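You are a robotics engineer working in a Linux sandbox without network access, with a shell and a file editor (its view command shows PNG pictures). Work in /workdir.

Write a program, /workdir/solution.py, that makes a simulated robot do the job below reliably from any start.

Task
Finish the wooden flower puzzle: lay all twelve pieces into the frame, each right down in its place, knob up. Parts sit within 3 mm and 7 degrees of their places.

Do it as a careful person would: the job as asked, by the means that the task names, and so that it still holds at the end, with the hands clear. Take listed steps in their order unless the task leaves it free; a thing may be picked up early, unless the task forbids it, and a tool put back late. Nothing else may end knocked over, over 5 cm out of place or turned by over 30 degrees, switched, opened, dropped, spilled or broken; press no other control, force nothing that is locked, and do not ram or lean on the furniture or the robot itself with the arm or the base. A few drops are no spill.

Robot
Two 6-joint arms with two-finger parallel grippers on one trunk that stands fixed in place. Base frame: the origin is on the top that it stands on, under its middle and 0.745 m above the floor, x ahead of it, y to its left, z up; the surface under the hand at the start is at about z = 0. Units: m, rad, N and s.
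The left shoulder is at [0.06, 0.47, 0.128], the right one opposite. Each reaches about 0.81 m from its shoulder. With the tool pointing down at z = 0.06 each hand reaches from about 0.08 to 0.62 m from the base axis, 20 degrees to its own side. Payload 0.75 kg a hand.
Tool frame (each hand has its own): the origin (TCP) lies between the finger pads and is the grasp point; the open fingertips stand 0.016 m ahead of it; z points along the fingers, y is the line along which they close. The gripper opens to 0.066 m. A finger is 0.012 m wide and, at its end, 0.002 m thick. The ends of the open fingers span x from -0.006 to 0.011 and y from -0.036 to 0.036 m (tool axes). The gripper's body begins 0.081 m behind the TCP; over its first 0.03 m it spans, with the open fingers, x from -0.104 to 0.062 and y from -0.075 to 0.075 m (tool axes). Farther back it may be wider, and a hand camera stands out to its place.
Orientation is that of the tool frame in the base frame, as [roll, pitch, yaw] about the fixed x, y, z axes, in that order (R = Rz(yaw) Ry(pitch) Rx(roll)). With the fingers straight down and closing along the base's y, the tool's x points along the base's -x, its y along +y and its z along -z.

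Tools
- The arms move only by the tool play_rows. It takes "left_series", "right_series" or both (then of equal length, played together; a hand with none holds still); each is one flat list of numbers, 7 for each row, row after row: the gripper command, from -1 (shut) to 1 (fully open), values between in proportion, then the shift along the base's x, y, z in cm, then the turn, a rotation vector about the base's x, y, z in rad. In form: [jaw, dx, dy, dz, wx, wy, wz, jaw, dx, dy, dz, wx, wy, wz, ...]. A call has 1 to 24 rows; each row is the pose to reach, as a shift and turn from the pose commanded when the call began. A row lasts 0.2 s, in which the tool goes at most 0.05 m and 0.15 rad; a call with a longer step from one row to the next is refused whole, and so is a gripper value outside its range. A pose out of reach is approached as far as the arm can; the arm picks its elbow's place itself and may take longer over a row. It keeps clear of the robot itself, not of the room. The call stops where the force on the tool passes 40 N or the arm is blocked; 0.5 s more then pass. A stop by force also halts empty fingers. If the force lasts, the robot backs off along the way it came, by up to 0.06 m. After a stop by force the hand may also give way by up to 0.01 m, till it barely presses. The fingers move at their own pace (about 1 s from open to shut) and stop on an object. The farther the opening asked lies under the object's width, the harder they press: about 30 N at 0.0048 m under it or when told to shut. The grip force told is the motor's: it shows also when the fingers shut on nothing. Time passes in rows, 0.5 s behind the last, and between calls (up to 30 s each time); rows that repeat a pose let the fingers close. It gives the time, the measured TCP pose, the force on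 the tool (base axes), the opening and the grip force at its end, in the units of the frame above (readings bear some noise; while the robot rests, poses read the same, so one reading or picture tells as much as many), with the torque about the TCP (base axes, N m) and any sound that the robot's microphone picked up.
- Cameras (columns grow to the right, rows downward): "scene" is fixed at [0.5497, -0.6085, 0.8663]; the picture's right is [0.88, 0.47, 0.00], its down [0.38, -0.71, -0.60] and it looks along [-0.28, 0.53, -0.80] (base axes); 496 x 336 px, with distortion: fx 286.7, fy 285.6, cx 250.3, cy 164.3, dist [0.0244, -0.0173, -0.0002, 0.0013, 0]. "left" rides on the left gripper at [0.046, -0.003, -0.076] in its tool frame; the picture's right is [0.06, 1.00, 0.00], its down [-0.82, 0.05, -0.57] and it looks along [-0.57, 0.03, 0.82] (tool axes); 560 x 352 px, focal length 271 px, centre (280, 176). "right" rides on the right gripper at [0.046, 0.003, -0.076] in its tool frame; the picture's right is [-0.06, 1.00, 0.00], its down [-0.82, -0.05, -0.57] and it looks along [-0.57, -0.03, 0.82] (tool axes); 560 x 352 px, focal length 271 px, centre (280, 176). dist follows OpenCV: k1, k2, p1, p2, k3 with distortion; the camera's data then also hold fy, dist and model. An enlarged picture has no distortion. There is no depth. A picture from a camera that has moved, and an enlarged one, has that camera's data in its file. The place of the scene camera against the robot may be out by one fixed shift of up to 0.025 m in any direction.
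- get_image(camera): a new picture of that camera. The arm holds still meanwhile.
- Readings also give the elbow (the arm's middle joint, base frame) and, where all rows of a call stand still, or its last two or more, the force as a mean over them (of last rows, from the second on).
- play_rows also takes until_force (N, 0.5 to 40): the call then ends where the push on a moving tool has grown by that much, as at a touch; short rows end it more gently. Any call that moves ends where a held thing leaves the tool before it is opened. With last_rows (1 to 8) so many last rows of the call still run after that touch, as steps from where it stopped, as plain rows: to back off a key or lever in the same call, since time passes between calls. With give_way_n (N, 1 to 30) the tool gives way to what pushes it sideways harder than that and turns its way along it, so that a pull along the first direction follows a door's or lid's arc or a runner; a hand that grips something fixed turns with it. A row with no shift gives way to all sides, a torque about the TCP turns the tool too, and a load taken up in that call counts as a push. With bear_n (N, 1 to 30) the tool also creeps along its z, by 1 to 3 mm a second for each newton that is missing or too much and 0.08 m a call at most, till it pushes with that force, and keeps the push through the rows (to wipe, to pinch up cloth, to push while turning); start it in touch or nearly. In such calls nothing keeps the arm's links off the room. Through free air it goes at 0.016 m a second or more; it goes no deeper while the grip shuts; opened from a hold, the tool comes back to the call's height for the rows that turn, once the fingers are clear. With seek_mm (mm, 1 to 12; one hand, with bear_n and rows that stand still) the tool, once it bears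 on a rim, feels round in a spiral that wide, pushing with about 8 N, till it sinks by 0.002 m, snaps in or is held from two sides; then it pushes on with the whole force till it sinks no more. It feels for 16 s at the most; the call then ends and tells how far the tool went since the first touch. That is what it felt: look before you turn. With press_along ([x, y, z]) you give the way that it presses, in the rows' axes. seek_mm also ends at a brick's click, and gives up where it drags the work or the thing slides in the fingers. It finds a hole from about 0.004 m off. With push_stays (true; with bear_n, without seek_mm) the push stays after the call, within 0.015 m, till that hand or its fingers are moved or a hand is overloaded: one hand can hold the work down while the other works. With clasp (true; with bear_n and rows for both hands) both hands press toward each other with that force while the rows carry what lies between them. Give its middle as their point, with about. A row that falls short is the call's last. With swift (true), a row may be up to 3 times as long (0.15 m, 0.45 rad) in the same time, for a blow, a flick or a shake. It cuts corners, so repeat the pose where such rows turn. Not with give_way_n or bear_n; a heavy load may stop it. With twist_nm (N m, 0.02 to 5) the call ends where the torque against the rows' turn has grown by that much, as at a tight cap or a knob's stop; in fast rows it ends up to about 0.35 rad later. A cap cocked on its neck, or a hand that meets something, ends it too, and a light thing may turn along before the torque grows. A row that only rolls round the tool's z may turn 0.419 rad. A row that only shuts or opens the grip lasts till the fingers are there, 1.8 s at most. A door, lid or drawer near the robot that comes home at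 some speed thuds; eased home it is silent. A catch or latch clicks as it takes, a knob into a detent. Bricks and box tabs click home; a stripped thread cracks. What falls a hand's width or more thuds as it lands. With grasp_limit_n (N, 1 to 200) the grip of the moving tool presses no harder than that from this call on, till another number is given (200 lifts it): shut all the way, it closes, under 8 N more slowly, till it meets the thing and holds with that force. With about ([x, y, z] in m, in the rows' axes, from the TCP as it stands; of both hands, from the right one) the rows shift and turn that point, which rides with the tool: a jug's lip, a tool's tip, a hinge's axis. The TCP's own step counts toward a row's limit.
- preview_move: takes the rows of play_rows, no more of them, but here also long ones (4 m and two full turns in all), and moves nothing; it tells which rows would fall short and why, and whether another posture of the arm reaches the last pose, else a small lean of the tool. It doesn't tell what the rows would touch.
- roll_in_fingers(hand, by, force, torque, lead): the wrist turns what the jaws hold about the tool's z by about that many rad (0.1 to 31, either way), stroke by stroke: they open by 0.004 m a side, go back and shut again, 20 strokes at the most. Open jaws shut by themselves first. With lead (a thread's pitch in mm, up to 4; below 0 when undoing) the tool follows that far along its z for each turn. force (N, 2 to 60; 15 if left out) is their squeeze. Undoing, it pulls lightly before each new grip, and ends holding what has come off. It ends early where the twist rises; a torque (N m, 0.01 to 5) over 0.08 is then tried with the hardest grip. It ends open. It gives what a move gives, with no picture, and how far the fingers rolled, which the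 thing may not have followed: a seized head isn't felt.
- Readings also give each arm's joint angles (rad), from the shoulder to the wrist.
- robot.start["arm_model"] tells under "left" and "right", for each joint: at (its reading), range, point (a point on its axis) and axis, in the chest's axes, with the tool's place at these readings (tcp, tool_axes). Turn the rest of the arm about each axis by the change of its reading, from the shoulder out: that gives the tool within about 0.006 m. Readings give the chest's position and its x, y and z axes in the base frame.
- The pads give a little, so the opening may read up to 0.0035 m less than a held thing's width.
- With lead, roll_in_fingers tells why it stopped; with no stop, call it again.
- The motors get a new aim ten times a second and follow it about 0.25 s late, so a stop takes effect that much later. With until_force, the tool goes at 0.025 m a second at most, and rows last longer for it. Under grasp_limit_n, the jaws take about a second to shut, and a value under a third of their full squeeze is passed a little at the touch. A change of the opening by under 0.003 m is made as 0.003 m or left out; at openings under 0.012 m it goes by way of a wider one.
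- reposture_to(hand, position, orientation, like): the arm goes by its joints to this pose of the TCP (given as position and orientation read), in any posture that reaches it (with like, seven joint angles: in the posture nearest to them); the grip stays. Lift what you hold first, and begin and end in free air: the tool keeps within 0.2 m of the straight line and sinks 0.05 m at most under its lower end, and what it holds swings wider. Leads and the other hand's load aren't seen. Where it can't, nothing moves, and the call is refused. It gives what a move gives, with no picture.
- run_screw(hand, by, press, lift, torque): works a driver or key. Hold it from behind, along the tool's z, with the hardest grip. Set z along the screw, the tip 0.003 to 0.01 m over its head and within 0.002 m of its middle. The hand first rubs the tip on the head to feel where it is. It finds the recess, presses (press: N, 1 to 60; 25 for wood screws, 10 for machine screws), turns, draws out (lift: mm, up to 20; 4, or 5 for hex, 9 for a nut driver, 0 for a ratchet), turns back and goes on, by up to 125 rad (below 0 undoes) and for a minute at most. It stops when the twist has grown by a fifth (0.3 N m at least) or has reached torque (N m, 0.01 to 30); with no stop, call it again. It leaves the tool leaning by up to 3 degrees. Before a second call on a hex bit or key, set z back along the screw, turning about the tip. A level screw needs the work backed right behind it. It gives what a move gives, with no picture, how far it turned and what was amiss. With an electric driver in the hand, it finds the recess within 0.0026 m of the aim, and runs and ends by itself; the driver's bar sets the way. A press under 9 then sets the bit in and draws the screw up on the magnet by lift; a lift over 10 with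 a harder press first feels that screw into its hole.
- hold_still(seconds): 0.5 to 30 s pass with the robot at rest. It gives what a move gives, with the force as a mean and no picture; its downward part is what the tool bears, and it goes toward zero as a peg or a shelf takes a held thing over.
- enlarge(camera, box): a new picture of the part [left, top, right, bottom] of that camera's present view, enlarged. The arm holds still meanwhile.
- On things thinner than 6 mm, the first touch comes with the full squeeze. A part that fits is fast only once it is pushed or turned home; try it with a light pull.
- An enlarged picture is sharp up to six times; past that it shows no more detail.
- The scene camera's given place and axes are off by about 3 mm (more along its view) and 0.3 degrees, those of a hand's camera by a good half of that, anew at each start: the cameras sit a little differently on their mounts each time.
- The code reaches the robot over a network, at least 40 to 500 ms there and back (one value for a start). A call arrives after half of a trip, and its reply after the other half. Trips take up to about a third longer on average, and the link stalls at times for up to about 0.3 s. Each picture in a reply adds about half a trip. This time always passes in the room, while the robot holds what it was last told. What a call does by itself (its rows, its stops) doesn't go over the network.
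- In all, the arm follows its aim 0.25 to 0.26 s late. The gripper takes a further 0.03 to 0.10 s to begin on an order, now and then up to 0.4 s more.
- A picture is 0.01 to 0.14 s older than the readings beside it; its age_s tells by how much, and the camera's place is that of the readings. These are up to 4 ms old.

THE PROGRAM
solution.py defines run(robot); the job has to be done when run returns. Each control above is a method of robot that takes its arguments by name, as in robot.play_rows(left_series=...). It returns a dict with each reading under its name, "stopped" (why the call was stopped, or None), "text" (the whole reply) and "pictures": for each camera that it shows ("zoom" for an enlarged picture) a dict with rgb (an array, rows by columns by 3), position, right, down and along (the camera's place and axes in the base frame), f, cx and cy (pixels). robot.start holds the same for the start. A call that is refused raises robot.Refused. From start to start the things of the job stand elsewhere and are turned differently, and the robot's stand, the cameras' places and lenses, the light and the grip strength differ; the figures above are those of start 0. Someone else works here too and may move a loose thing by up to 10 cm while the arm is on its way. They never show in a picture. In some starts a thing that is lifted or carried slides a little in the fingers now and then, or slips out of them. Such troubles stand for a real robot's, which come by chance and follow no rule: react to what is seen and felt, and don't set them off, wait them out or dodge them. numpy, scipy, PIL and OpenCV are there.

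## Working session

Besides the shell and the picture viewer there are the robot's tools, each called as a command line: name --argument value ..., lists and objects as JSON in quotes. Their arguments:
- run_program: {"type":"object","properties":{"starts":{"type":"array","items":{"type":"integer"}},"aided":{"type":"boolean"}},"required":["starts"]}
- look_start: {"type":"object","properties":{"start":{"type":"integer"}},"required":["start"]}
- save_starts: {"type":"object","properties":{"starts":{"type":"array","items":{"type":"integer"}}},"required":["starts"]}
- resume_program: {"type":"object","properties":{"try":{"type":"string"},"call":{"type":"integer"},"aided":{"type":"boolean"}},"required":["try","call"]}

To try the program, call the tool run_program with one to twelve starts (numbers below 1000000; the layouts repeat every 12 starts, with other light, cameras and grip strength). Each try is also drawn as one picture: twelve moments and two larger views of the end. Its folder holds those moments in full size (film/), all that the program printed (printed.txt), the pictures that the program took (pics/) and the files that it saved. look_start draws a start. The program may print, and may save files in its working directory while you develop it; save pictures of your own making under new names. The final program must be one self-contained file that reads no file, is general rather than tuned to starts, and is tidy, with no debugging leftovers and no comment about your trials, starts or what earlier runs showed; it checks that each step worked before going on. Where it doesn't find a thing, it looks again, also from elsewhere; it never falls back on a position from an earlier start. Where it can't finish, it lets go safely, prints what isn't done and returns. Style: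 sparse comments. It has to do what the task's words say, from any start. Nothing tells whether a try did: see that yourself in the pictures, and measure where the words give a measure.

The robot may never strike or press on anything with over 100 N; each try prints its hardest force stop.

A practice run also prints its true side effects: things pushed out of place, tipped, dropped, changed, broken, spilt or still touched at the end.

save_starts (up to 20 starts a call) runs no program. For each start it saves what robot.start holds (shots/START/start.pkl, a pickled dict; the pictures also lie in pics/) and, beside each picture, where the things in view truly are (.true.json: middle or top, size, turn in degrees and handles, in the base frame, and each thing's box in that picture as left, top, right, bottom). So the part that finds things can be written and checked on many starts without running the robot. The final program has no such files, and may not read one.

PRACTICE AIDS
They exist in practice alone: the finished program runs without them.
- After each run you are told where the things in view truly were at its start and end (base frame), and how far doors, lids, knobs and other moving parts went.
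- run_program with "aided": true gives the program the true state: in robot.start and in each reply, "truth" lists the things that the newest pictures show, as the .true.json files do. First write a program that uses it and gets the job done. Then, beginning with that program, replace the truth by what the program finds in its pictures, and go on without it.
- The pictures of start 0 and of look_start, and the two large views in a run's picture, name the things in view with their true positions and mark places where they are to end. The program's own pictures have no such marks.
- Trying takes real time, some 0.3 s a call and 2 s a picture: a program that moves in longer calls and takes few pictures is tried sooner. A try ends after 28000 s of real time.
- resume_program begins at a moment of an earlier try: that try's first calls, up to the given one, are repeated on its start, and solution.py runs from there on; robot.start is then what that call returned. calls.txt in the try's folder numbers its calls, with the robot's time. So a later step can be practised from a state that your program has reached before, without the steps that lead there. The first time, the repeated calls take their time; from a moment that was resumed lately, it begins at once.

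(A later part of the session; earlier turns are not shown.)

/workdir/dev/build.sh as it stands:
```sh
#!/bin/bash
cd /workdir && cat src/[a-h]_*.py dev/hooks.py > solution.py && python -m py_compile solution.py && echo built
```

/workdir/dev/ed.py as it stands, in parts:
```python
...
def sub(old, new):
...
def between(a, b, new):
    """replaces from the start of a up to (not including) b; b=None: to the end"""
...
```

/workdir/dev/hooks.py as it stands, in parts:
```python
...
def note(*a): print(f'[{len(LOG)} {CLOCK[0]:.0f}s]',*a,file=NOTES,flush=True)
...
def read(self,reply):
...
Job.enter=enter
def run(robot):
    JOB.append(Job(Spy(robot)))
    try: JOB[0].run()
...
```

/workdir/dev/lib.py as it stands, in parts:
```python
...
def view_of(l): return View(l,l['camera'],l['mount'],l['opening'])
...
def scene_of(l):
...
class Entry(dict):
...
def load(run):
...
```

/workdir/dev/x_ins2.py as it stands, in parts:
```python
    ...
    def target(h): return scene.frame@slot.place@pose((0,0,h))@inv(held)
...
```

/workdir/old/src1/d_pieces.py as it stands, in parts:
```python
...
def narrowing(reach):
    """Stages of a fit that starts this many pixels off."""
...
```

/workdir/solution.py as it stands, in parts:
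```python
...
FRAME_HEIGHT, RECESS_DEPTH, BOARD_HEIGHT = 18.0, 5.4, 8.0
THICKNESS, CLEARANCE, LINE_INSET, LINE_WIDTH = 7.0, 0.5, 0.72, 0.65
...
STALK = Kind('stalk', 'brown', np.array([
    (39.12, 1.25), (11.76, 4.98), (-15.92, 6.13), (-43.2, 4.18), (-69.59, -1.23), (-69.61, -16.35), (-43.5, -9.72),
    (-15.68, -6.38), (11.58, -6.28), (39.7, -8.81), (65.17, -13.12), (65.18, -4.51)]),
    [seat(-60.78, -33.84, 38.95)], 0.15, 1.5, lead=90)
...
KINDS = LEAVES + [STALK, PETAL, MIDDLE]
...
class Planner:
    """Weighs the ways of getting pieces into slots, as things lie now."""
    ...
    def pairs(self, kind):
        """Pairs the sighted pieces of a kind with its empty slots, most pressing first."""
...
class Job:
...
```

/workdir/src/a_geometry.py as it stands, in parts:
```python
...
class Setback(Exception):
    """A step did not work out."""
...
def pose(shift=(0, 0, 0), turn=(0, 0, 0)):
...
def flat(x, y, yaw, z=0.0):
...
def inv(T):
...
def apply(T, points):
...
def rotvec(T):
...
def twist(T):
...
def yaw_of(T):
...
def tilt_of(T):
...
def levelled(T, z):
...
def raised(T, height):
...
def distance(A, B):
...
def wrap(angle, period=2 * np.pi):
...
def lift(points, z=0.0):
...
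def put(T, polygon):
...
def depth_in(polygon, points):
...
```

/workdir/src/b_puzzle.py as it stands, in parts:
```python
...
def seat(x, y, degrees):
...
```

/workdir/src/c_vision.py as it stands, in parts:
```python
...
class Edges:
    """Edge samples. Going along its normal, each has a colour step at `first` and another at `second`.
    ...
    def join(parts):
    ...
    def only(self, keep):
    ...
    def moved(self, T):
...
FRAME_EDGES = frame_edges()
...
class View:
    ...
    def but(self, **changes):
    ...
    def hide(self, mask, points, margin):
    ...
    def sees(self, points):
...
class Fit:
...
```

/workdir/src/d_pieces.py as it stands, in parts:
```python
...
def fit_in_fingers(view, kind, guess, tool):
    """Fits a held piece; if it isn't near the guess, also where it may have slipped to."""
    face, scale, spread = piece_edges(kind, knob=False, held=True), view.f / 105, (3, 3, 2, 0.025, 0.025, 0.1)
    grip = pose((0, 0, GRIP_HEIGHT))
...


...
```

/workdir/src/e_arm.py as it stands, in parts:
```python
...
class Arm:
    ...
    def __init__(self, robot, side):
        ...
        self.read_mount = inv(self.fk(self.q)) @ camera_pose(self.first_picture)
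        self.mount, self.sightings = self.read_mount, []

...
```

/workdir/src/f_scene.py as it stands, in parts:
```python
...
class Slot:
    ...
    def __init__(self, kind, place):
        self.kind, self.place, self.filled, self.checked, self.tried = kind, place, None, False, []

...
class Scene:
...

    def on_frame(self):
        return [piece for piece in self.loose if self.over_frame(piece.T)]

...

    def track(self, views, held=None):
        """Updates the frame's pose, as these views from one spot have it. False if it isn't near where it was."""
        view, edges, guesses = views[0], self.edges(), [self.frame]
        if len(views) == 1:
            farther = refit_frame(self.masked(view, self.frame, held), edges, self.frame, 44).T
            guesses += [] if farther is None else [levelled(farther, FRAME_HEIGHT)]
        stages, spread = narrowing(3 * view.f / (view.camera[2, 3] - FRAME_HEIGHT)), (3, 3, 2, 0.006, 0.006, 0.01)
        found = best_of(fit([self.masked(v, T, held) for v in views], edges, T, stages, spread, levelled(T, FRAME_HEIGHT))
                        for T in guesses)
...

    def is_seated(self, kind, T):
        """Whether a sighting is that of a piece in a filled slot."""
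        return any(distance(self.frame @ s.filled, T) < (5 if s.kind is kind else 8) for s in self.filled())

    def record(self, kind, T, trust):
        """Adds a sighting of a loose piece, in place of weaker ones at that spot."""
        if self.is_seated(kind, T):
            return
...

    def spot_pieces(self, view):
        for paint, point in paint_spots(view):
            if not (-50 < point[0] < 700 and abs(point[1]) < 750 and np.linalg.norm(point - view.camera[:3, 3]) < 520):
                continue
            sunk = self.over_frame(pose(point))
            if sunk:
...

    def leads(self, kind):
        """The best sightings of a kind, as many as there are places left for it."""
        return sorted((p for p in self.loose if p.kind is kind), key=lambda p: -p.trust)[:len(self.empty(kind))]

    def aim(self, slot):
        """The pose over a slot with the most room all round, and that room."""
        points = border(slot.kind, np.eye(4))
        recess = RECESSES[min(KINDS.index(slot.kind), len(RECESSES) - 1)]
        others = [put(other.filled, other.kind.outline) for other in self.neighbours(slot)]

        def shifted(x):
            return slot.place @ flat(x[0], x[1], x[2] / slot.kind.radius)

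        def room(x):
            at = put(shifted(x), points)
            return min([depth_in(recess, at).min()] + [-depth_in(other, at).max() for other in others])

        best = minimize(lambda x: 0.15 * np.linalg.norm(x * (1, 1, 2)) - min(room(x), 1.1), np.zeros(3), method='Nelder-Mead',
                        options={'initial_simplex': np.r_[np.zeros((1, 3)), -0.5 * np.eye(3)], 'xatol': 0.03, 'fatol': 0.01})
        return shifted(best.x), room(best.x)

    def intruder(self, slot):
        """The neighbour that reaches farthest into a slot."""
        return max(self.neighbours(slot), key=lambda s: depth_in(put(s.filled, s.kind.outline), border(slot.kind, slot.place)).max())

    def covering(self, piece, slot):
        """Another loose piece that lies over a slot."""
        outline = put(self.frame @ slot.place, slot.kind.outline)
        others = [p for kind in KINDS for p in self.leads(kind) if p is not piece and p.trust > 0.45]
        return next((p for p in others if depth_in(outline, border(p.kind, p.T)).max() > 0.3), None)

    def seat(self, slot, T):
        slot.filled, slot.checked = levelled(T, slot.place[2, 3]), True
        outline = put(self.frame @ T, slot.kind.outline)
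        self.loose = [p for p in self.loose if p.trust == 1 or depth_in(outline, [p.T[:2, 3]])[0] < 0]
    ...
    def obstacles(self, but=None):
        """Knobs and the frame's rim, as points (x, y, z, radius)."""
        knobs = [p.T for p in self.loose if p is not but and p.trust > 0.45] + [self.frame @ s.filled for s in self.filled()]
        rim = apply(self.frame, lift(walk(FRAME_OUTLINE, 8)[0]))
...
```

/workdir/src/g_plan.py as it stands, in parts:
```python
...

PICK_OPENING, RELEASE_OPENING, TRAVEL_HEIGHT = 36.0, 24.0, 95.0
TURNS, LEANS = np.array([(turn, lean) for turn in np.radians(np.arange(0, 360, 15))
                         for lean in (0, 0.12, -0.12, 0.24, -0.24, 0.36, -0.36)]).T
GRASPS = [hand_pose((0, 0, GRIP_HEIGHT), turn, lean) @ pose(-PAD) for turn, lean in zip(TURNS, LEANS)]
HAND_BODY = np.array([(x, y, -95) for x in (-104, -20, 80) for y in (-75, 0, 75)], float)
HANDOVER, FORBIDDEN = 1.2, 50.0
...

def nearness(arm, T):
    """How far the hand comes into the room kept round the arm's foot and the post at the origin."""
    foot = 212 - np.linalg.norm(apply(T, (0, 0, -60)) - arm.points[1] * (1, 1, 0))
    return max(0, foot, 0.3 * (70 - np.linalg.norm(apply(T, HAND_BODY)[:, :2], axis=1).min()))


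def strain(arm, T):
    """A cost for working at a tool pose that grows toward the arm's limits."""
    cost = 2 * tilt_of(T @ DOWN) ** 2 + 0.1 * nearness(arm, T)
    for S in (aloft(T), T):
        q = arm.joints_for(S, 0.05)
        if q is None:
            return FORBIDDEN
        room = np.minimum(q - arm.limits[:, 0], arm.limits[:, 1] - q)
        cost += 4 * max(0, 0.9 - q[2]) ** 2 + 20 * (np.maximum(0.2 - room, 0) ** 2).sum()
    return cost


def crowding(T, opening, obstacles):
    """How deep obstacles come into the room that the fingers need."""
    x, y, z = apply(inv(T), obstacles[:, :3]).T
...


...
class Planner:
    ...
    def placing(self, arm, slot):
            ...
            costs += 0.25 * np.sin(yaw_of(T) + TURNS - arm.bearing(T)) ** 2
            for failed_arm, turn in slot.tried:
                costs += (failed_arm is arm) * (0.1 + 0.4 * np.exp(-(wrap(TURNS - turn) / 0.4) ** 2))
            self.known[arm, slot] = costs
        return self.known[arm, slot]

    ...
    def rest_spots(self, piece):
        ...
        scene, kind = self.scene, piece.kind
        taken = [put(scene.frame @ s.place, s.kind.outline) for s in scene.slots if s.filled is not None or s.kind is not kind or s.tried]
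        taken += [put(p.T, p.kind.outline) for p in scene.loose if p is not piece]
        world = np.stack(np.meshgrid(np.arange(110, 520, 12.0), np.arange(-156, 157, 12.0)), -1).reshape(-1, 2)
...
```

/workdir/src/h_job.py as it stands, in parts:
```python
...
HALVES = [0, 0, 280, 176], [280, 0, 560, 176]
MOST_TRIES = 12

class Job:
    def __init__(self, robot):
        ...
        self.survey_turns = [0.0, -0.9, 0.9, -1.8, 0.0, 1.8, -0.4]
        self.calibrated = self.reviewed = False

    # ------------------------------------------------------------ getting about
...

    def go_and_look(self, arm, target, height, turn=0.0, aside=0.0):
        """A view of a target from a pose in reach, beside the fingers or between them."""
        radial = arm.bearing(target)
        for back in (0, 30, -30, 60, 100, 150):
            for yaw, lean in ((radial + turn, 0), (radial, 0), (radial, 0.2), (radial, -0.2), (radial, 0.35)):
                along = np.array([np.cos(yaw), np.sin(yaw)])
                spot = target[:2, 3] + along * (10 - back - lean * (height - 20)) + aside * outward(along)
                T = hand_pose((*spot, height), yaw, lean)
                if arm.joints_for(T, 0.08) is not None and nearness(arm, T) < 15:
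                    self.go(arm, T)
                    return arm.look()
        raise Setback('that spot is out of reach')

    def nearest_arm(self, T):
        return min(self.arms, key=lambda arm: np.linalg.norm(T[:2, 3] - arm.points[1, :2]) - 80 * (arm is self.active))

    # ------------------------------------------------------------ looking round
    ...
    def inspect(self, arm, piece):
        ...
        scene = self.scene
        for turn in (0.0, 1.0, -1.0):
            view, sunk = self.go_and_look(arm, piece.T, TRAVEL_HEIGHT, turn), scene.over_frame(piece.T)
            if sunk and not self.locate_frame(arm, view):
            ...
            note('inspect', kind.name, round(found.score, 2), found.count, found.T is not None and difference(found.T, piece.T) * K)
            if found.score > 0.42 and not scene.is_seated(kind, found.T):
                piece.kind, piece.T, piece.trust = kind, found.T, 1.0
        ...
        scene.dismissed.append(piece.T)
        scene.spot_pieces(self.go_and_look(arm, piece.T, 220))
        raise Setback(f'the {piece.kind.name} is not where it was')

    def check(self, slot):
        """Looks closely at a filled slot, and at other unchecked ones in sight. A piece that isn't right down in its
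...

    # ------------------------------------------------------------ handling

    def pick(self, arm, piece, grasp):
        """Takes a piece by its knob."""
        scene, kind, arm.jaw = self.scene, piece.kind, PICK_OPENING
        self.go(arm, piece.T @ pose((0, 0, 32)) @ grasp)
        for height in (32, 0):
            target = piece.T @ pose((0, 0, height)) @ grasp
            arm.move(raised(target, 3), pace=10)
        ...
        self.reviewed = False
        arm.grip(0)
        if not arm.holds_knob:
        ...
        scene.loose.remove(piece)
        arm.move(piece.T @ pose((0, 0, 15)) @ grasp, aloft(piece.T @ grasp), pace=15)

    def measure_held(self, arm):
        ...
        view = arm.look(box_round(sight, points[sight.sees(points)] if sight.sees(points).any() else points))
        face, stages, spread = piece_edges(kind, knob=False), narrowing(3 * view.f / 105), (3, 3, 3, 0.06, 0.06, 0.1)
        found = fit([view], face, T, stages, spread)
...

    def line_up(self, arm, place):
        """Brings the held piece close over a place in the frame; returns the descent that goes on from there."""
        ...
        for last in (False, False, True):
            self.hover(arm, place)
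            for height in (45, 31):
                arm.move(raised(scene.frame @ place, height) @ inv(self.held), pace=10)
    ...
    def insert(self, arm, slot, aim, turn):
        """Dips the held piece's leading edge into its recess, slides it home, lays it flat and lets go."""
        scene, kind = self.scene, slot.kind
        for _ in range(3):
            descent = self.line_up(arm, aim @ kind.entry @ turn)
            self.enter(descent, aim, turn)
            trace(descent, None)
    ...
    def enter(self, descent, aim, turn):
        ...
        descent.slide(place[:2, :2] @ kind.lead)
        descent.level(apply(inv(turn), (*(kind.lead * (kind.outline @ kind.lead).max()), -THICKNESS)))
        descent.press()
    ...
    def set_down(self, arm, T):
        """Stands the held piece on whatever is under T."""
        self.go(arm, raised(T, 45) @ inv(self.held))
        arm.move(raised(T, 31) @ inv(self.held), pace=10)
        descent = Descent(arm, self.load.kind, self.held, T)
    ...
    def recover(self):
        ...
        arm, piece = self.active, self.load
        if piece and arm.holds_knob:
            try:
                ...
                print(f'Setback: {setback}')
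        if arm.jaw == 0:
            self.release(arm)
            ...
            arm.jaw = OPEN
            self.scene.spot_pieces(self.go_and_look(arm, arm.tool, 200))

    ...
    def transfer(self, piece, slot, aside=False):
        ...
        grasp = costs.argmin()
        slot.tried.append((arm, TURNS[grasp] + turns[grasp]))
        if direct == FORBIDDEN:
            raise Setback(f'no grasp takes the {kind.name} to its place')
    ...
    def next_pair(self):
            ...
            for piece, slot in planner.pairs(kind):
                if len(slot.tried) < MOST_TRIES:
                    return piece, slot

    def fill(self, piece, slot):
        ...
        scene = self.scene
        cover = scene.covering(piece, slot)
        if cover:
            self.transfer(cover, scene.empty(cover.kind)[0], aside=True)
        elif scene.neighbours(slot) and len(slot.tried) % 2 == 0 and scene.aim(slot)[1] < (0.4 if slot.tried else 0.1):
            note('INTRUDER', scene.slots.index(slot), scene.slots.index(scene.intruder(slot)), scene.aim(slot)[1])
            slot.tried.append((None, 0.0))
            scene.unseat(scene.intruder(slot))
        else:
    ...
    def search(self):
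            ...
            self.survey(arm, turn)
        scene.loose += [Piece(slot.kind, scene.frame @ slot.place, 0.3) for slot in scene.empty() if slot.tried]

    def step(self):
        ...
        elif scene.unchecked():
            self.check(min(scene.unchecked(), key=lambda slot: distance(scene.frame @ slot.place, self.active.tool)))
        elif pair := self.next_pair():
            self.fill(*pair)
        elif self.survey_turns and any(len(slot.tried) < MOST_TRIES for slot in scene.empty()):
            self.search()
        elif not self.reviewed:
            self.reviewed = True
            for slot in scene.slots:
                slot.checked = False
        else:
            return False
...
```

```bash
cd /workdir; sed -i 's/view.f \/ 105, (3, 3, 2, 0.025, 0.025, 0.1)/view.f \/ 105, (3, 3, 3, 0.04, 0.04, 0.1)/' src/d_pieces.py
cat > dev/e2.py <<'E'
import sys;sys.path.insert(0,'dev')
from ed import *
# ---- scene
sub("self.kind, self.place, self.filled, self.checked, self.tried = kind, place, None, False, []","self.kind, self.place, self.filled, self.checked, self.tries = kind, place, None, False, 0")
between("    def on_frame(self):","    def track(self",'''    def leads(self, kind):
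        """The best sightings of a kind, as many as there are places left for it."""
        return sorted((p for p in self.loose if p.kind is kind), key=lambda p: -p.trust)[:len(self.empty(kind))]

    def credible(self, but=None):
        return [piece for kind in KINDS for piece in self.leads(kind) if piece.trust > 0.45 and piece is not but]

    def on_frame(self):
        return [piece for piece in self.credible() if self.over_frame(piece.T)]

    def move_frame(self, T):
        for piece in self.on_frame():
            piece.T = T @ inv(self.frame) @ piece.T
        self.frame = T

    def edges(self):
        """The frame's edges that still show, and the lines on the checked pieces in it."""
        keep = np.ones(len(FRAME_EDGES.first), bool)
        for slot in self.filled():
            keep &= depth_in(put(slot.filled, slot.kind.outline), FRAME_EDGES.first) < -2.5
        return Edges.join([FRAME_EDGES.only(keep)] + [face_edges(s.kind, True).moved(s.filled) for s in self.slots if s.checked])

    def masked(self, view, frame, pieces=(), but=None):
        """The view without the knobs in the frame, and without some loose pieces."""
        free, to_camera = view.free.copy(), inv(view.camera)
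        for slot in self.filled():
            if slot is not but:
                view.hide(free, apply(to_camera @ frame @ slot.filled, knob_points(1)), 0)
        for piece in pieces:
            for points in (body_points(piece.kind, 1), knob_points(1)):
                view.hide(free, apply(to_camera @ piece.T, points), 0)
        return view.but(free=free)

''')
sub("        view, edges, guesses = views[0], self.edges(), [self.frame]\n","        view, edges, guesses = views[0], self.edges(), [self.frame]\n        pieces = self.on_frame() + [held] * (held is not None)\n")
sub("self.masked(view, self.frame, held)","self.masked(view, self.frame, pieces)")
sub("self.masked(v, T, held)","self.masked(v, T, pieces)")
sub("< (5 if s.kind is kind else 8) for s in self.filled())","< 10 for s in self.filled())")
sub("def is_seated(self, kind, T):","def is_seated(self, T):")
sub("if self.is_seated(kind, T):","if self.is_seated(T):")
sub("not scene.is_seated(kind, found.T)","not scene.is_seated(found.T)")
sub('''            if not (-50 < point[0] < 700 and abs(point[1]) < 750 and np.linalg.norm(point - view.camera[:3, 3]) < 520):
                continue
''','''            near = -50 < point[0] < 700 and abs(point[1]) < 750 and np.linalg.norm(point - view.camera[:3, 3]) < 520
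            if not near or all(slot.kind.paint != paint for slot in self.empty()):
                continue
''')
sub('''    def leads(self, kind):
        """The best sightings of a kind, as many as there are places left for it."""
        return sorted((p for p in self.loose if p.kind is kind), key=lambda p: -p.trust)[:len(self.empty(kind))]

    def aim(''','    def aim(')
sub('''        others = [p for kind in KINDS for p in self.leads(kind) if p is not piece and p.trust > 0.45]
        return next((p for p in others if''','''        return next((p for p in self.credible(piece) if''')
sub("[p.T for p in self.loose if p is not but and p.trust > 0.45]","[p.T for p in self.credible(but)]")
# ---- plan
sub("for lean in (0, 0.12, -0.12, 0.24, -0.24, 0.36, -0.36)]","for lean in (0, 0.12, -0.12, 0.24, -0.24, 0.36, -0.36, 0.5, -0.5)]")
sub("PICK_OPENING, RELEASE_OPENING, TRAVEL_HEIGHT = 36.0, 24.0, 95.0","PICK_OPENING, RELEASE_OPENING, HOVER_HEIGHT, TRAVEL_HEIGHT = 36.0, 24.0, 45.0, 95.0")
sub("(x, y, -95) for x in","(x, y, -85) for x in")
between("def nearness(","def crowding(",'''def nearness(arm, T):
    """How far the hand comes into the room kept round the arm's foot, round the post at the origin and over the knobs."""
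    foot, body = 212 - np.linalg.norm(apply(T, (0, 0, -60)) - arm.points[1] * (1, 1, 0)), apply(T, HAND_BODY)
    return max(0, foot, 0.3 * (70 - np.linalg.norm(body[:, :2], axis=1).min()), 2 * (58 - body[:, 2].min()))


def strain(arm, T):
    """A cost for working at a tool pose. It grows toward the arm's limits, and with each earlier attempt there."""
    cost = 2 * tilt_of(T @ DOWN) ** 2 + 0.1 * nearness(arm, T)
    for S in (raised(T, HOVER_HEIGHT), T):
        q = arm.joints_for(S, 0.05)
        if q is None:
            return FORBIDDEN
        room = np.minimum(q - arm.limits[:, 0], arm.limits[:, 1] - q)
        cost += 4 * max(0, 0.9 - q[2]) ** 2 + 20 * (np.maximum(0.2 - room, 0) ** 2).sum()
    earlier = [np.linalg.norm(rotvec(T @ inv(S))) for S in arm.attempts if distance(S, T) < 15]
    return cost + sum(0.1 + 0.3 * np.exp(-(angle / 0.4) ** 2) for angle in earlier)


''')
sub("self.mount, self.sightings = self.read_mount, []","self.mount, self.sightings, self.attempts = self.read_mount, [], []")
sub('''            for failed_arm, turn in slot.tried:
                costs += (failed_arm is arm) * (0.1 + 0.4 * np.exp(-(wrap(TURNS - turn) / 0.4) ** 2))
''','')
sub('''for s in scene.slots if s.filled is not None or s.kind is not kind or s.tried]
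        taken += [put(p.T, p.kind.outline) for p in scene.loose if p is not piece]''','''for s in scene.slots]
        taken += [put(p.T, p.kind.outline) for p in scene.credible(piece)]''')
# ---- job
sub("MOST_TRIES = 12","MOST_TRIES = 14")
sub("        self.calibrated = self.reviewed = False\n","        self.calibrated, self.reviewed = False, set()\n")
between("    def go_and_look(","    def nearest_arm(",'''    def go_and_look(self, arm, target, height, turn=0.0, aside=0.0):
        """A view of a target from about that far above it. Near the limits of its reach, the hand leans."""
        outward_at = pose(target[:3, 3], (0, 0, arm.bearing(target)))
        for back, lean in product((0, 30, -30, 60, 100, 150), (0, 0.2, -0.2, 0.4, -0.4)):
            T = outward_at @ pose((-back, 0, 0), (0, -lean, 0)) @ flat(0, 0, turn) @ hand_pose((10, aside, height), 0)
            if arm.joints_for(T, 0.08) is not None and nearness(arm, T) < 15:
                self.go(arm, T)
                return arm.look()
        raise Setback('that spot is out of reach')

    def look_at(self, arm, kind, T, turn, aside=0.0):
        """A close view of a piece; a long one lies across the picture."""
        across = wrap(yaw_of(T) + np.pi / 2 - arm.bearing(T), np.pi) if kind.radius > 33 else 0
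        return self.go_and_look(arm, T, 85, across + turn, aside)

''')
sub('''        for turn in (0.0, 1.0, -1.0):
            view, sunk = self.go_and_look(arm, piece.T, TRAVEL_HEIGHT, turn), scene.over_frame(piece.T)''','''        for turn in (0.0, 0.7, -0.7):
            view, sunk = self.look_at(arm, piece.kind, piece.T, turn), scene.over_frame(piece.T)''')
sub("self.go_and_look(arm, piece.T, 220)","self.go_and_look(arm, piece.T, 200)")
between("    def check(self, slot):","    # ------------------------------------------------------------ handling",'''    def check(self, slots):
        """Looks closely at the nearest of some filled slots, and at the others in sight. A piece that isn't right down
        in its place counts as loose again."""
        scene, doubts = self.scene, 0
        slot = min(slots, key=lambda s: distance(scene.frame @ s.place, self.active.tool))
        arm, best, slot.checked = self.nearest_arm(scene.frame @ slot.place), Fit(slot.filled, 0.35), False
        self.use(arm)
        for turn, aside in ((0, 45), (0, -45), (0.5, 45), (-0.5, -45), (1.2, -45), (-1.2, 45)):
            whole = self.look_at(arm, slot.kind, scene.frame @ slot.place, turn, aside)
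            if not self.locate_frame(arm, whole):
                continue
            for other in [s for s in slots if s not in self.reviewed]:
                T = scene.frame @ other.filled
                if whole.sees(apply(T, lift(border(other.kind, np.eye(4))))).mean() < (0.6 if other is slot else 0.97):
                    continue
                view = scene.masked(arm.look(box_round_piece(whole, other.kind, T)), scene.frame, but=other)
                found = fit_in_recess(view.but(camera=inv(scene.frame) @ view.camera), other.kind, other.filled)
                misfit = other.misfit(found.T) if found.score > 0.4 and found.count > 35 else None
                note('check' + '!' * (other is slot), other.kind.name, scene.slots.index(other), misfit and round(misfit, 2), round(found.score, 2), found.count, round(view.zoom, 1), found.T is not None and twist(inv(other.place) @ found.T) * K)
                if misfit is not None and misfit < 1:
                    scene.seat(other, found.T)
                    self.reviewed.add(other)
                elif other is slot:
                    doubts, best = doubts + (2 if misfit and misfit > 1.5 else 1), best_of([best, found])
                elif misfit:
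                    other.checked = False
            if slot.checked:
                return
            if doubts > 3:
                break
        slot.filled = best.T
        scene.unseat(slot)

''')
sub("        self.reviewed = False\n        arm.grip(0)","        arm.grip(0)")
sub('''        scene, kind, arm.jaw = self.scene, piece.kind, PICK_OPENING
''','''        scene, kind, arm.jaw = self.scene, piece.kind, PICK_OPENING
        arm.attempts.append(piece.T @ grasp)
        self.reviewed.clear()
''')
sub("arm.move(piece.T @ pose((0, 0, 15)) @ grasp, aloft(piece.T @ grasp), pace=15)","arm.move(piece.T @ pose((0, 0, 15)) @ grasp, raised(piece.T @ grasp, HOVER_HEIGHT), pace=15)")
between("        face, stages, spread = piece_edges(kind, knob=False), narrowing(3 * view.f / 105)","    def line_up(",'''        found = fit_in_fingers(view, kind, arm.tool @ self.held, arm.tool)
        note('held', round(found.score, 2), found.count, found.T is not None and twist(inv(arm.tool @ self.held) @ found.T) * K)
        if found.score < 0.27:
            raise Setback(f'the {kind.name} does not show in the fingers')
        self.held = inv(arm.tool) @ found.T

    def hover(self, arm, place):
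        """Brings the held piece over a place in frame axes, and measures both. True if the frame shows where it was."""
        before = self.scene.frame @ place
        self.go(arm, raised(before, HOVER_HEIGHT) @ inv(self.held))
        self.measure_held(arm)
        return self.locate_frame(arm, arm.look()) and distance(before, self.scene.frame @ place) < 12

''')
sub('''            self.hover(arm, place)
            for height in (45, 31):''','''            if not any(self.hover(arm, place) for _ in range(3)):
                raise Setback('the frame does not show under the piece')
            for height in (HOVER_HEIGHT, 31):''')
sub('''        scene, kind = self.scene, slot.kind
        for _ in range(3):
            descent = self.line_up''','''        scene, kind = self.scene, slot.kind
        arm.attempts.append(scene.frame @ aim @ turn @ inv(self.held))
        for _ in range(3):
            descent = self.line_up''')
sub("apply(inv(turn), (*(kind.lead * (kind.outline @ kind.lead).max()), -THICKNESS))","apply(inv(turn), kind.toe)")
sub("        self.go(arm, raised(T, 45) @ inv(self.held))\n","        arm.attempts.append(T @ inv(self.held))\n        self.go(arm, raised(T, HOVER_HEIGHT) @ inv(self.held))\n")
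between("        if piece and arm.holds_knob:","        if arm.jaw == 0:",'''        for T in (piece.T, levelled(arm.tool @ self.held, FRAME_HEIGHT + THICKNESS)) if piece and arm.holds_knob else ():
            try:
                return self.set_down(arm, T)
            except Setback as setback:
                print(f'Setback: {setback}')
''')
sub("self.go_and_look(arm, arm.tool, 200)","self.go_and_look(arm, levelled(arm.tool, BOARD_HEIGHT), 200)")
sub("        slot.tried.append((arm, TURNS[grasp] + turns[grasp]))\n","")
sub("if len(slot.tried) < MOST_TRIES:\n                    return","if slot.tries < MOST_TRIES:\n                    return")
sub('''        cover = scene.covering(piece, slot)
''','''        cover = scene.covering(piece, slot)
        slot.tries += 1
''')
sub("len(slot.tried) % 2 == 0 and scene.aim(slot)[1] < (0.4 if slot.tried else 0.1):","slot.tries % 2 and scene.aim(slot)[1] < (0.4 if slot.tries > 1 else 0.1):")
sub("            slot.tried.append((None, 0.0))\n","")
sub("for slot in scene.empty() if slot.tried]","for slot in scene.empty() if slot.tries]")
sub("self.check(min(scene.unchecked(), key=lambda slot: distance(scene.frame @ slot.place, self.active.tool)))","self.check(scene.unchecked())")
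sub("any(len(slot.tried) < MOST_TRIES for slot in scene.empty())","any(slot.tries < MOST_TRIES for slot in scene.empty())")
sub('''        elif not self.reviewed:
            self.reviewed = True
            for slot in scene.slots:
                slot.checked = False
''','''        elif due := [slot for slot in scene.filled() if slot not in self.reviewed]:
            self.check(due)
''')
E
python dev/e2.py; cat dev/evchecks.py dev/mkchecks.py dev/reach.py
```

```text
import sys;sys.path.insert(0,'dev')
from lib import *
D=pickle.load(open(sys.argv[1],'rb'))
from collections import defaultdict
res=defaultdict(list);hist={}
for run,i,s,l,t in D:
    if len(sys.argv)>2 and not any(w in t['name'] for w in sys.argv[2].split(',')): continue
    l=Entry(l);sc=scene_of(l);slot=sc.slots[s];sc.loose=[]
    v=sc.masked(view_of(l),sc.frame,but=slot);v=v.but(camera=inv(sc.frame)@v.camera)
    h=hist.get((run,s));vs=(h[1] if h and i-h[0]<7 else [])+[v];hist[run,s]=(i,vs)
    seated=t['centre'][2]<0.0275 and t['tilt']<1
    for views in ([v],vs)[:1+(len(vs)>1)]:
        f=fit_in_recess(views,slot.kind,slot.filled)
        m=slot.misfit(f.T) if f.T is not None else 9
        off=twist(inv(slot.place)@f.T)*K if f.T is not None else np.zeros(6)
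        res[slot.kind.name,seated,len(views)>1].append((f.score,m,off[2],f.score-f.lying.score))
        if seated!=(m<1) or not seated or f.score<0.4: print(run,i,s,len(views),'seated' if seated else 'OUT',t['centre'][2],t['tilt'],round(f.score,2),'lying',round(f.lying.score,2),f.count,round(m,2),off.round(1))
for k,r in sorted(res.items()):
    r=np.array(r);print(k,len(r),'score',r[:,0].mean().round(2),r[:,0].min().round(2),'misfit',np.median(r[:,1]).round(2),r[:,1].max().round(2),'z',np.median(r[:,2]).round(2),'gain',np.percentile(r[:,3],[0,50,100]))
import sys;sys.path.insert(0,'dev')
from lib import *
import re
out=[]
for run in sorted(glob.glob('runs/'+sys.argv[1])):
    notes={}
    for l in open(run+'/notes.txt'):
        m=re.match(r'\[(\d+) \d+s\] check!? (.*?) (\d+) (None|[\d.]+) ',l)
        if m: notes[int(m[1])-1]=int(m[3])
    L=load(run)
    for i,s in notes.items():
        l=L[i];sc=scene_of(l);slot=sc.slots[s]
        th=l['truth'];th=th['things'] if isinstance(th,dict) else th
        T=sc.frame@slot.filled
        c=[t for t in th or [] if slot.kind.name in t['name']]
        if not c: continue
        t=min(c,key=lambda t:np.hypot(*(np.array(t['centre'][:2])*1e3-T[:2,3])))
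        out.append((run[5:],i,s,dict(l),t))
    del L
pickle.dump(out,open(sys.argv[2],'wb'));print(len(out))
import sys;sys.path.insert(0,'dev')
from lib import *
class R: pass
def arms_of(s):
    r=R();r.start=pickle.load(open(f'shots/{s}/start.pkl','rb'))
    return [Arm(r,'right'),Arm(r,'left')]
def frame_of(s):
    tj=json.load(open(glob.glob(f'shots/{s}/pics/*scene.true.json')[0]))
    t=tj['things'][0]
    return flat(t['centre'][0]*1e3,t['centre'][1]*1e3,np.radians(t['yaw']),18),tj['things']
if __name__=='__main__':
  for s in range(12):
    arms=arms_of(s);sc=Scene();sc.frame,th=frame_of(s)
    p=Planner(arms,sc)
    print(s,sc.frame[:2,3],round(np.degrees(yaw_of(sc.frame))),' '.join('/'.join(f'{min(p.placing(a,sl).min(),9.9):.1f}' for a in arms) for sl in sc.slots))
```

```bash
cd /workdir; cat > dev/evchecks.py <<'E'
import sys;sys.path.insert(0,'dev')
from lib import *
D=pickle.load(open(sys.argv[1],'rb'))
from collections import defaultdict
res=defaultdict(list)
for run,i,s,l,t in D:
    if len(sys.argv)>2 and not any(w in t['name'] for w in sys.argv[2].split(',')): continue
    l=Entry(l);sc=scene_of(l);slot=sc.slots[s];sc.loose=[]
    v=sc.masked(view_of(l),sc.frame,but=slot);v=v.but(camera=inv(sc.frame)@v.camera)
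    seated=t['centre'][2]<0.0275 and t['tilt']<1
    f=fit_in_recess(v,slot.kind,slot.filled)
    m=slot.misfit(f.T) if f.T is not None else 9
    off=twist(inv(slot.place)@f.T)*K if f.T is not None else np.zeros(6)
    vis=v.sees(apply(slot.filled,lift(border(slot.kind,np.eye(4))))).mean()
    res[slot.kind.name,seated].append((f.score,m,off[2],np.hypot(*off[:2])))
    if seated!=(m<1) or (not seated and m<2) or (seated and f.score<0.4): print(run,i,s,'seated' if seated else 'OUT',t['centre'][2],t['tilt'],round(f.score,2),f.count,round(vis,2),round(m,2),off.round(1))
for k,r in sorted(res.items()):
    r=np.array(r);print(k,len(r),'score',r[:,0].mean().round(2),r[:,0].min().round(2),'misfit',np.percentile(r[:,1],[0,50,90,100]),'z',np.percentile(r[:,2],[0,50,100]),'xy',np.percentile(r[:,3],[50,100]))
E
(python dev/reach.py > /tmp/a.txt &) ; python dev/evchecks.py dev/checks.pkl; cat /tmp/a.txt
```

```text
025_start10 105 4 seated 0.027 0 0.49 84 0.65 2.35 [ -1.5   1.1   2.9 -21.3  26.6   0.1]
025_start10 278 4 seated 0.027 0 0.75 115 0.9 1.92 [ -1.1   2.7  -3.5 -15.5  11.4  10.9]
025_start10 282 4 seated 0.027 0 0.48 88 0.68 3.83 [ -2.    1.5   5.1 -29.4  40.7  -5.9]
025_start10 289 4 seated 0.027 0 0.65 94 0.75 1.09 [-1.3  0.3  2.   4.   6.1  6.4]
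025_start2 35 0 seated 0.027 0 0.39 118 0.67 0.31 [ 0.6 -0.4  0.5  1.3 -3.6  8.3]
025_start2 193 4 seated 0.027 0 0.45 118 1.0 6.16 [  7.5  -0.6  10.2 -27.3 -45.5 -12.6]
025_start2 195 1 seated 0.027 0 0.71 124 1.0 1.15 [ 1.   2.  -1.8 -3.4 16.  10.4]
025_start3 785 4 seated 0.027 0 0.47 78 0.69 4.78 [   1.2    0.2    2.7    0.5 -118.2   12.3]
025_start3 801 5 seated 0.027 0 0.64 85 1.0 1.98 [-4.6 -1.2 -0.1 -6.8 12.2 13.7]
025_start3 803 5 seated 0.027 0 0.57 86 1.0 2.04 [-4.8 -1.2  0.4  3.3 -1.9 18. ]
025_start3 814 5 seated 0.027 0 0.65 85 1.0 1.0 [ -2.3   0.6   0.1  -3.1   9.3 -20.7]
025_start3 816 5 seated 0.027 0 0.6 88 1.0 1.1 [ -2.6   0.6   0.4   1.8  -1.8 -17.1]
025_start3 829 5 seated 0.027 0 0.64 79 1.0 1.55 [-3.5  1.3  0.1  5.3 -2.1 17.2]
025_start3 832 5 seated 0.027 0 0.56 78 1.0 1.57 [-3.5  1.5  0.2  0.2 -2.9 13.6]
025_start3 834 5 seated 0.027 0 0.82 82 0.94 1.52 [-3.5  1.1  0.1  4.2  2.6 15.1]
025_start3 1002 2 seated 0.027 0 0.36 113 0.87 0.16 [ 0.4  0.1  0.2  5.4 -0.8  7.3]
025_start4 1386 3 seated 0.027 0 0.38 89 1.0 1.04 [ -0.3   0.4   2.    6.2 -10.1  -7.4]
025_start4 1426 4 seated 0.027 0 0.49 83 0.64 3.83 [ -2.4   2.4   5.5 -12.9  38.7 -12.1]
025_start4 1445 4 seated 0.027 0 0.48 78 0.61 2.89 [-2.3  2.1  4.2 -3.7 30.  -9.3]
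025_start4 1447 4 seated 0.027 0 0.57 90 0.7 3.32 [ -0.9  -0.1   2.3 -82.9  50.   15.7]
025_start5 63 4 seated 0.027 0 0.67 97 0.71 1.49 [-0.6 -0.8  1.9  7.2 19.4  6.3]
025_start5 95 4 seated 0.027 0 0.51 84 0.66 2.34 [ -1.3   1.    2.9 -18.2  26.9  -2.6]
025_start5 274 3 seated 0.027 0 0.64 90 1.0 1.05 [  1.3   0.3   2.1   0.2  -8.1 -18.4]
025_start5 285 4 seated 0.027 0 0.74 114 0.9 1.99 [ -0.7   2.9  -3.4 -19.7  16.2   7.4]
025_start9 956 2 seated 0.027 0 0.35 114 0.96 0.7 [  0.9  -0.2   1.3 -10.9   7.1  11.4]
('broad leaf', True) 13 score 0.58 0.35 misfit [0.11 0.29 0.47 0.7 ] z [-0.85  0.38  1.25] xy [0.58 1.04]
('large leaf', True) 14 score 0.56 0.39 misfit [0.24 0.32 0.41 0.42] z [-0.38  0.39  0.76] xy [0.69 0.98]
('long leaf', True) 12 score 0.61 0.42 misfit [0.23 0.33 0.72 1.15] z [-1.78 -0.09  1.2 ] xy [0.76 2.28]
('middle', True) 13 score 0.6 0.49 misfit [0.28 0.45 0.49 0.62] z [-1.01 -0.16  0.63] xy [1.02 1.5 ]
('petal', False) 9 score 0.71 0.65 misfit [3.17 3.35 3.89 3.97] z [3.03 3.75 3.96] xy [1.56 2.95]
('petal', True) 172 score 0.69 0.52 misfit [0.06 0.2  0.47 2.04] z [-1.16 -0.04  0.71] xy [0.41 4.91]
('small leaf', True) 15 score 0.55 0.38 misfit [0.23 0.42 1.01 1.05] z [-0.16  0.81  2.06] xy [0.77 1.3 ]
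('stalk', False) 9 score 0.53 0.21 misfit [2.51 3.61 5.12 5.69] z [-0.18  2.01  6.02] xy [2.01 4.77]
('stalk', True) 25 score 0.55 0.45 misfit [0.23 0.84 3.83 6.16] z [-3.52  0.29 10.17] xy [1.02 7.55]
```

```bash
cd /workdir; cat /tmp/a.txt; python - <<'E'
s=open('dev/hooks.py').read()
s=s.replace("def run(robot):\n","""_step=Job.step
def step(self):
    if CLOCK[0]>CAP: note('CAP');return False
    return _step(self)
Job.step=step
CAP=3200
def run(robot):
""")
open('dev/hooks.py','w').write(s)
E
cat > dev/x_stalk.py <<'E'

_next=Job.next_pair;REP=[0]
def next_pair(self):
    sc=self.scene;slot=sc.slots[4]
    if slot.checked:
        REP[0]+=1
        if REP[0]>=5: self.survey_turns=[];return None
        sc.unseat(slot)
        for a in self.arms: a.attempts=a.attempts[-1:]*(REP[0]%2)
    for p,s in Planner(self.arms,sc).pairs(STALK):
        if s.tries<12: return p,s
Job.next_pair=next_pair
CAP=1100
E
dev/build.sh; cat dev/x_stalk.py >> solution.py
```

```text
built
```

run_program --starts '[5,3,6]' --aided true

```text
start 5: the program ran to its end; ended at 468 s after 389 calls; force stops 0; side effects: none; picture: runs/026_start5/film.png
truly, at the start (base frame, m): puzzle frame middle [0.331, -0.028, 0.009], turned -86.0 degrees; yellow petal piece middle [0.434, 0.226, 0.022], turned -102.0 degrees; yellow petal piece middle [0.342, 0.173, 0.022], turned -120.0 degrees; yellow petal piece middle [0.208, 0.35, 0.017], turned 129.0 degrees; yellow petal piece middle [0.433, -0.358, 0.022], turned -152.0 degrees; yellow petal piece middle [0.322, -0.431, 0.022], turned -84.0 degrees; yellow petal piece middle [0.252, -0.322, 0.022], turned 63.0 degrees; orange middle piece middle [0.35, -0.245, 0.022], turned -80.0 degrees; large leaf piece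 middle [0.316, 0.339, 0.022], turned 45.0 degrees; long leaf piece middle [0.469, -0.289, 0.022], turned -15.0 degrees; broad leaf piece middle [0.145, -0.327, 0.014], turned 52.0 degrees; small leaf piece middle [0.132, 0.246, 0.014], turned -3.0 degrees; brown stalk piece middle [0.484, 0.356, 0.021], turned 23.0 degrees; puzzle parts board middle [0.352, 0.282, 0.004], turned -89.0 degrees; puzzle pieces board middle [0.35, -0.315, 0.004], turned -90.0 degrees
truly, at the end (base frame, m): puzzle frame middle [0.328, -0.027, 0.009], turned -86.0 degrees; yellow petal piece middle [0.434, 0.226, 0.022], turned -102.0 degrees; yellow petal piece middle [0.342, 0.173, 0.022], turned -120.0 degrees; yellow petal piece middle [0.208, 0.35, 0.017], turned 129.0 degrees; yellow petal piece middle [0.433, -0.358, 0.022], turned -152.0 degrees; yellow petal piece middle [0.322, -0.431, 0.022], turned -84.0 degrees; yellow petal piece middle [0.252, -0.322, 0.022], turned 63.0 degrees; orange middle piece middle [0.35, -0.245, 0.022], turned -80.0 degrees; large leaf piece middle [0.316, 0.339, 0.022], turned 45.0 degrees; long leaf piece middle [0.469, -0.289, 0.022], turned -15.0 degrees; broad leaf piece middle [0.145, -0.327, 0.014], turned 52.0 degrees; small leaf piece middle [0.132, 0.246, 0.014], turned -3.0 degrees; brown stalk piece middle [0.284, 0.029, 0.027], turned -47.0 degrees; puzzle pieces board middle [0.35, -0.315, 0.004], turned -90.0 degrees; puzzle parts board middle [0.352, 0.282, 0.004], turned -89.0 degrees; yellow t-shirt middle [0.305, -0.586, 0.028], its own corners (two of the hem, then the upper outer ends) [[0.242, -0.568, 0.002], [0.271, -0.655, 0.002], [0.301, -0.682, 0.001], [0.261, -0.504, 0.001]], the middle of its top edge [0.405, -0.607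, 0.002], 20% lying open
Not done: large leaf, long leaf, broad leaf, small leaf, petal, petal, petal, petal, petal, petal, middle

start 3: the program ran to its end; ended at 482 s after 391 calls; force stops 0; side effects: none; picture: runs/026_start3/film.png
truly, at the start (base frame, m): puzzle frame middle [0.371, -0.035, 0.009], turned 3.0 degrees; yellow petal piece middle [0.452, 0.213, 0.022], turned -3.0 degrees; yellow petal piece middle [0.348, 0.29, 0.022], turned 151.0 degrees; yellow petal piece middle [0.26, 0.369, 0.022], turned 91.0 degrees; yellow petal piece middle [0.419, -0.411, 0.022], turned 96.0 degrees; yellow petal piece middle [0.352, -0.34, 0.022], turned -3.0 degrees; yellow petal piece middle [0.233, -0.268, 0.022], turned 97.0 degrees; orange middle piece middle [0.327, -0.213, 0.022], turned 139.0 degrees; large leaf piece middle [0.342, 0.411, 0.02], turned 129.0 degrees; long leaf piece middle [0.438, -0.287, 0.022], turned -37.0 degrees; broad leaf piece middle [0.206, -0.358, 0.018], turned 46.0 degrees; small leaf piece middle [0.243, 0.273, 0.022], turned -112.0 degrees; brown stalk piece middle [0.462, 0.348, 0.021], turned -126.0 degrees; puzzle pieces board middle [0.346, -0.305, 0.004], turned -88.0 degrees; puzzle parts board middle [0.335, 0.279, 0.004], turned -90.0 degrees
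truly, at the end (base frame, m): puzzle frame middle [0.368, -0.044, 0.009], turned 4.0 degrees; yellow petal piece middle [0.452, 0.213, 0.022], turned -3.0 degrees; yellow petal piece middle [0.419, -0.411, 0.022], turned 96.0 degrees; yellow petal piece middle [0.352, -0.34, 0.022], turned -3.0 degrees; yellow petal piece middle [0.233, -0.268, 0.022], turned 97.0 degrees; orange middle piece middle [0.327, -0.213, 0.022], turned 139.0 degrees; large leaf piece middle [0.342, 0.411, 0.02], turned 129.0 degrees; long leaf piece middle [0.438, -0.287, 0.022], turned -37.0 degrees; broad leaf piece middle [0.206, -0.358, 0.018], turned 46.0 degrees; brown stalk piece middle [0.312, -0.088, 0.027], turned 43.0 degrees; puzzle pieces board middle [0.346, -0.305, 0.004], turned -88.0 degrees; puzzle parts board middle [0.335, 0.279, 0.004], turned -90.0 degrees; yellow t-shirt middle [0.305, -0.586, 0.028], its own corners (two of the hem, then the upper outer ends) [[0.242, -0.568, 0.002], [0.271, -0.655, 0.002], [0.301, -0.682, 0.001], [0.261, -0.504, 0.001]], the middle of its top edge [0.405, -0.607, 0.002], 20% lying open
Setback: the stalk is not where it was
Not done: large leaf, long leaf, broad leaf, small leaf, petal, petal, petal, petal, petal, petal, middle

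start 6: the program ran to its end; ended at 475 s after 379 calls; force stops 0; side effects: none; picture: runs/026_start6/film.png
truly, at the start (base frame, m): puzzle frame middle [0.342, -0.009, 0.009], turned -7.0 degrees; yellow petal piece middle [0.46, 0.182, 0.022], turned -24.0 degrees; yellow petal piece middle [0.384, 0.237, 0.022], turned -177.0 degrees; yellow petal piece middle [0.207, 0.341, 0.014], turned -41.0 degrees; yellow petal piece middle [0.483, -0.447, 0.019], turned -18.0 degrees; yellow petal piece middle [0.354, -0.403, 0.022], turned -58.0 degrees; yellow petal piece middle [0.241, -0.254, 0.022], turned 47.0 degrees; orange middle piece middle [0.378, -0.18, 0.019], turned 47.0 degrees; large leaf piece middle [0.318, 0.321, 0.022], turned 96.0 degrees; long leaf piece middle [0.465, -0.252, 0.022], turned -178.0 degrees; broad leaf piece middle [0.225, -0.341, 0.022], turned 150.0 degrees; small leaf piece middle [0.233, 0.271, 0.022], turned -47.0 degrees; brown stalk piece middle [0.479, 0.363, 0.022], turned -44.0 degrees; puzzle parts board middle [0.349, 0.281, 0.004], turned -93.0 degrees; puzzle pieces board middle [0.35, -0.315, 0.004], turned -90.0 degrees
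truly, at the end (base frame, m): puzzle frame middle [0.342, -0.009, 0.009], turned -7.0 degrees; yellow petal piece middle [0.46, 0.182, 0.022], turned -24.0 degrees; yellow petal piece middle [0.384, 0.237, 0.022], turned -177.0 degrees; yellow petal piece middle [0.483, -0.447, 0.019], turned -18.0 degrees; yellow petal piece middle [0.354, -0.403, 0.022], turned -58.0 degrees; yellow petal piece middle [0.241, -0.254, 0.022], turned 47.0 degrees; orange middle piece middle [0.378, -0.18, 0.019], turned 47.0 degrees; large leaf piece middle [0.318, 0.321, 0.022], turned 96.0 degrees; long leaf piece middle [0.465, -0.252, 0.022], turned -178.0 degrees; broad leaf piece middle [0.225, -0.341, 0.022], turned 150.0 degrees; small leaf piece middle [0.233, 0.271, 0.022], turned -47.0 degrees; brown stalk piece middle [0.278, -0.041, 0.027], turned 32.0 degrees; puzzle pieces board middle [0.35, -0.315, 0.004], turned -90.0 degrees; puzzle parts board middle [0.349, 0.281, 0.004], turned -93.0 degrees; yellow t-shirt middle [0.305, -0.586, 0.028], its own corners (two of the hem, then the upper outer ends) [[0.242, -0.568, 0.002], [0.271, -0.655, 0.002], [0.301, -0.682, 0.001], [0.261, -0.504, 0.001]], the middle of its top edge [0.405, -0.607, 0.002], 20% lying open
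Setback: the stalk is not under the hand
Not done: large leaf, long leaf, broad leaf, small leaf, petal, petal, petal, petal, petal, petal, middle
```

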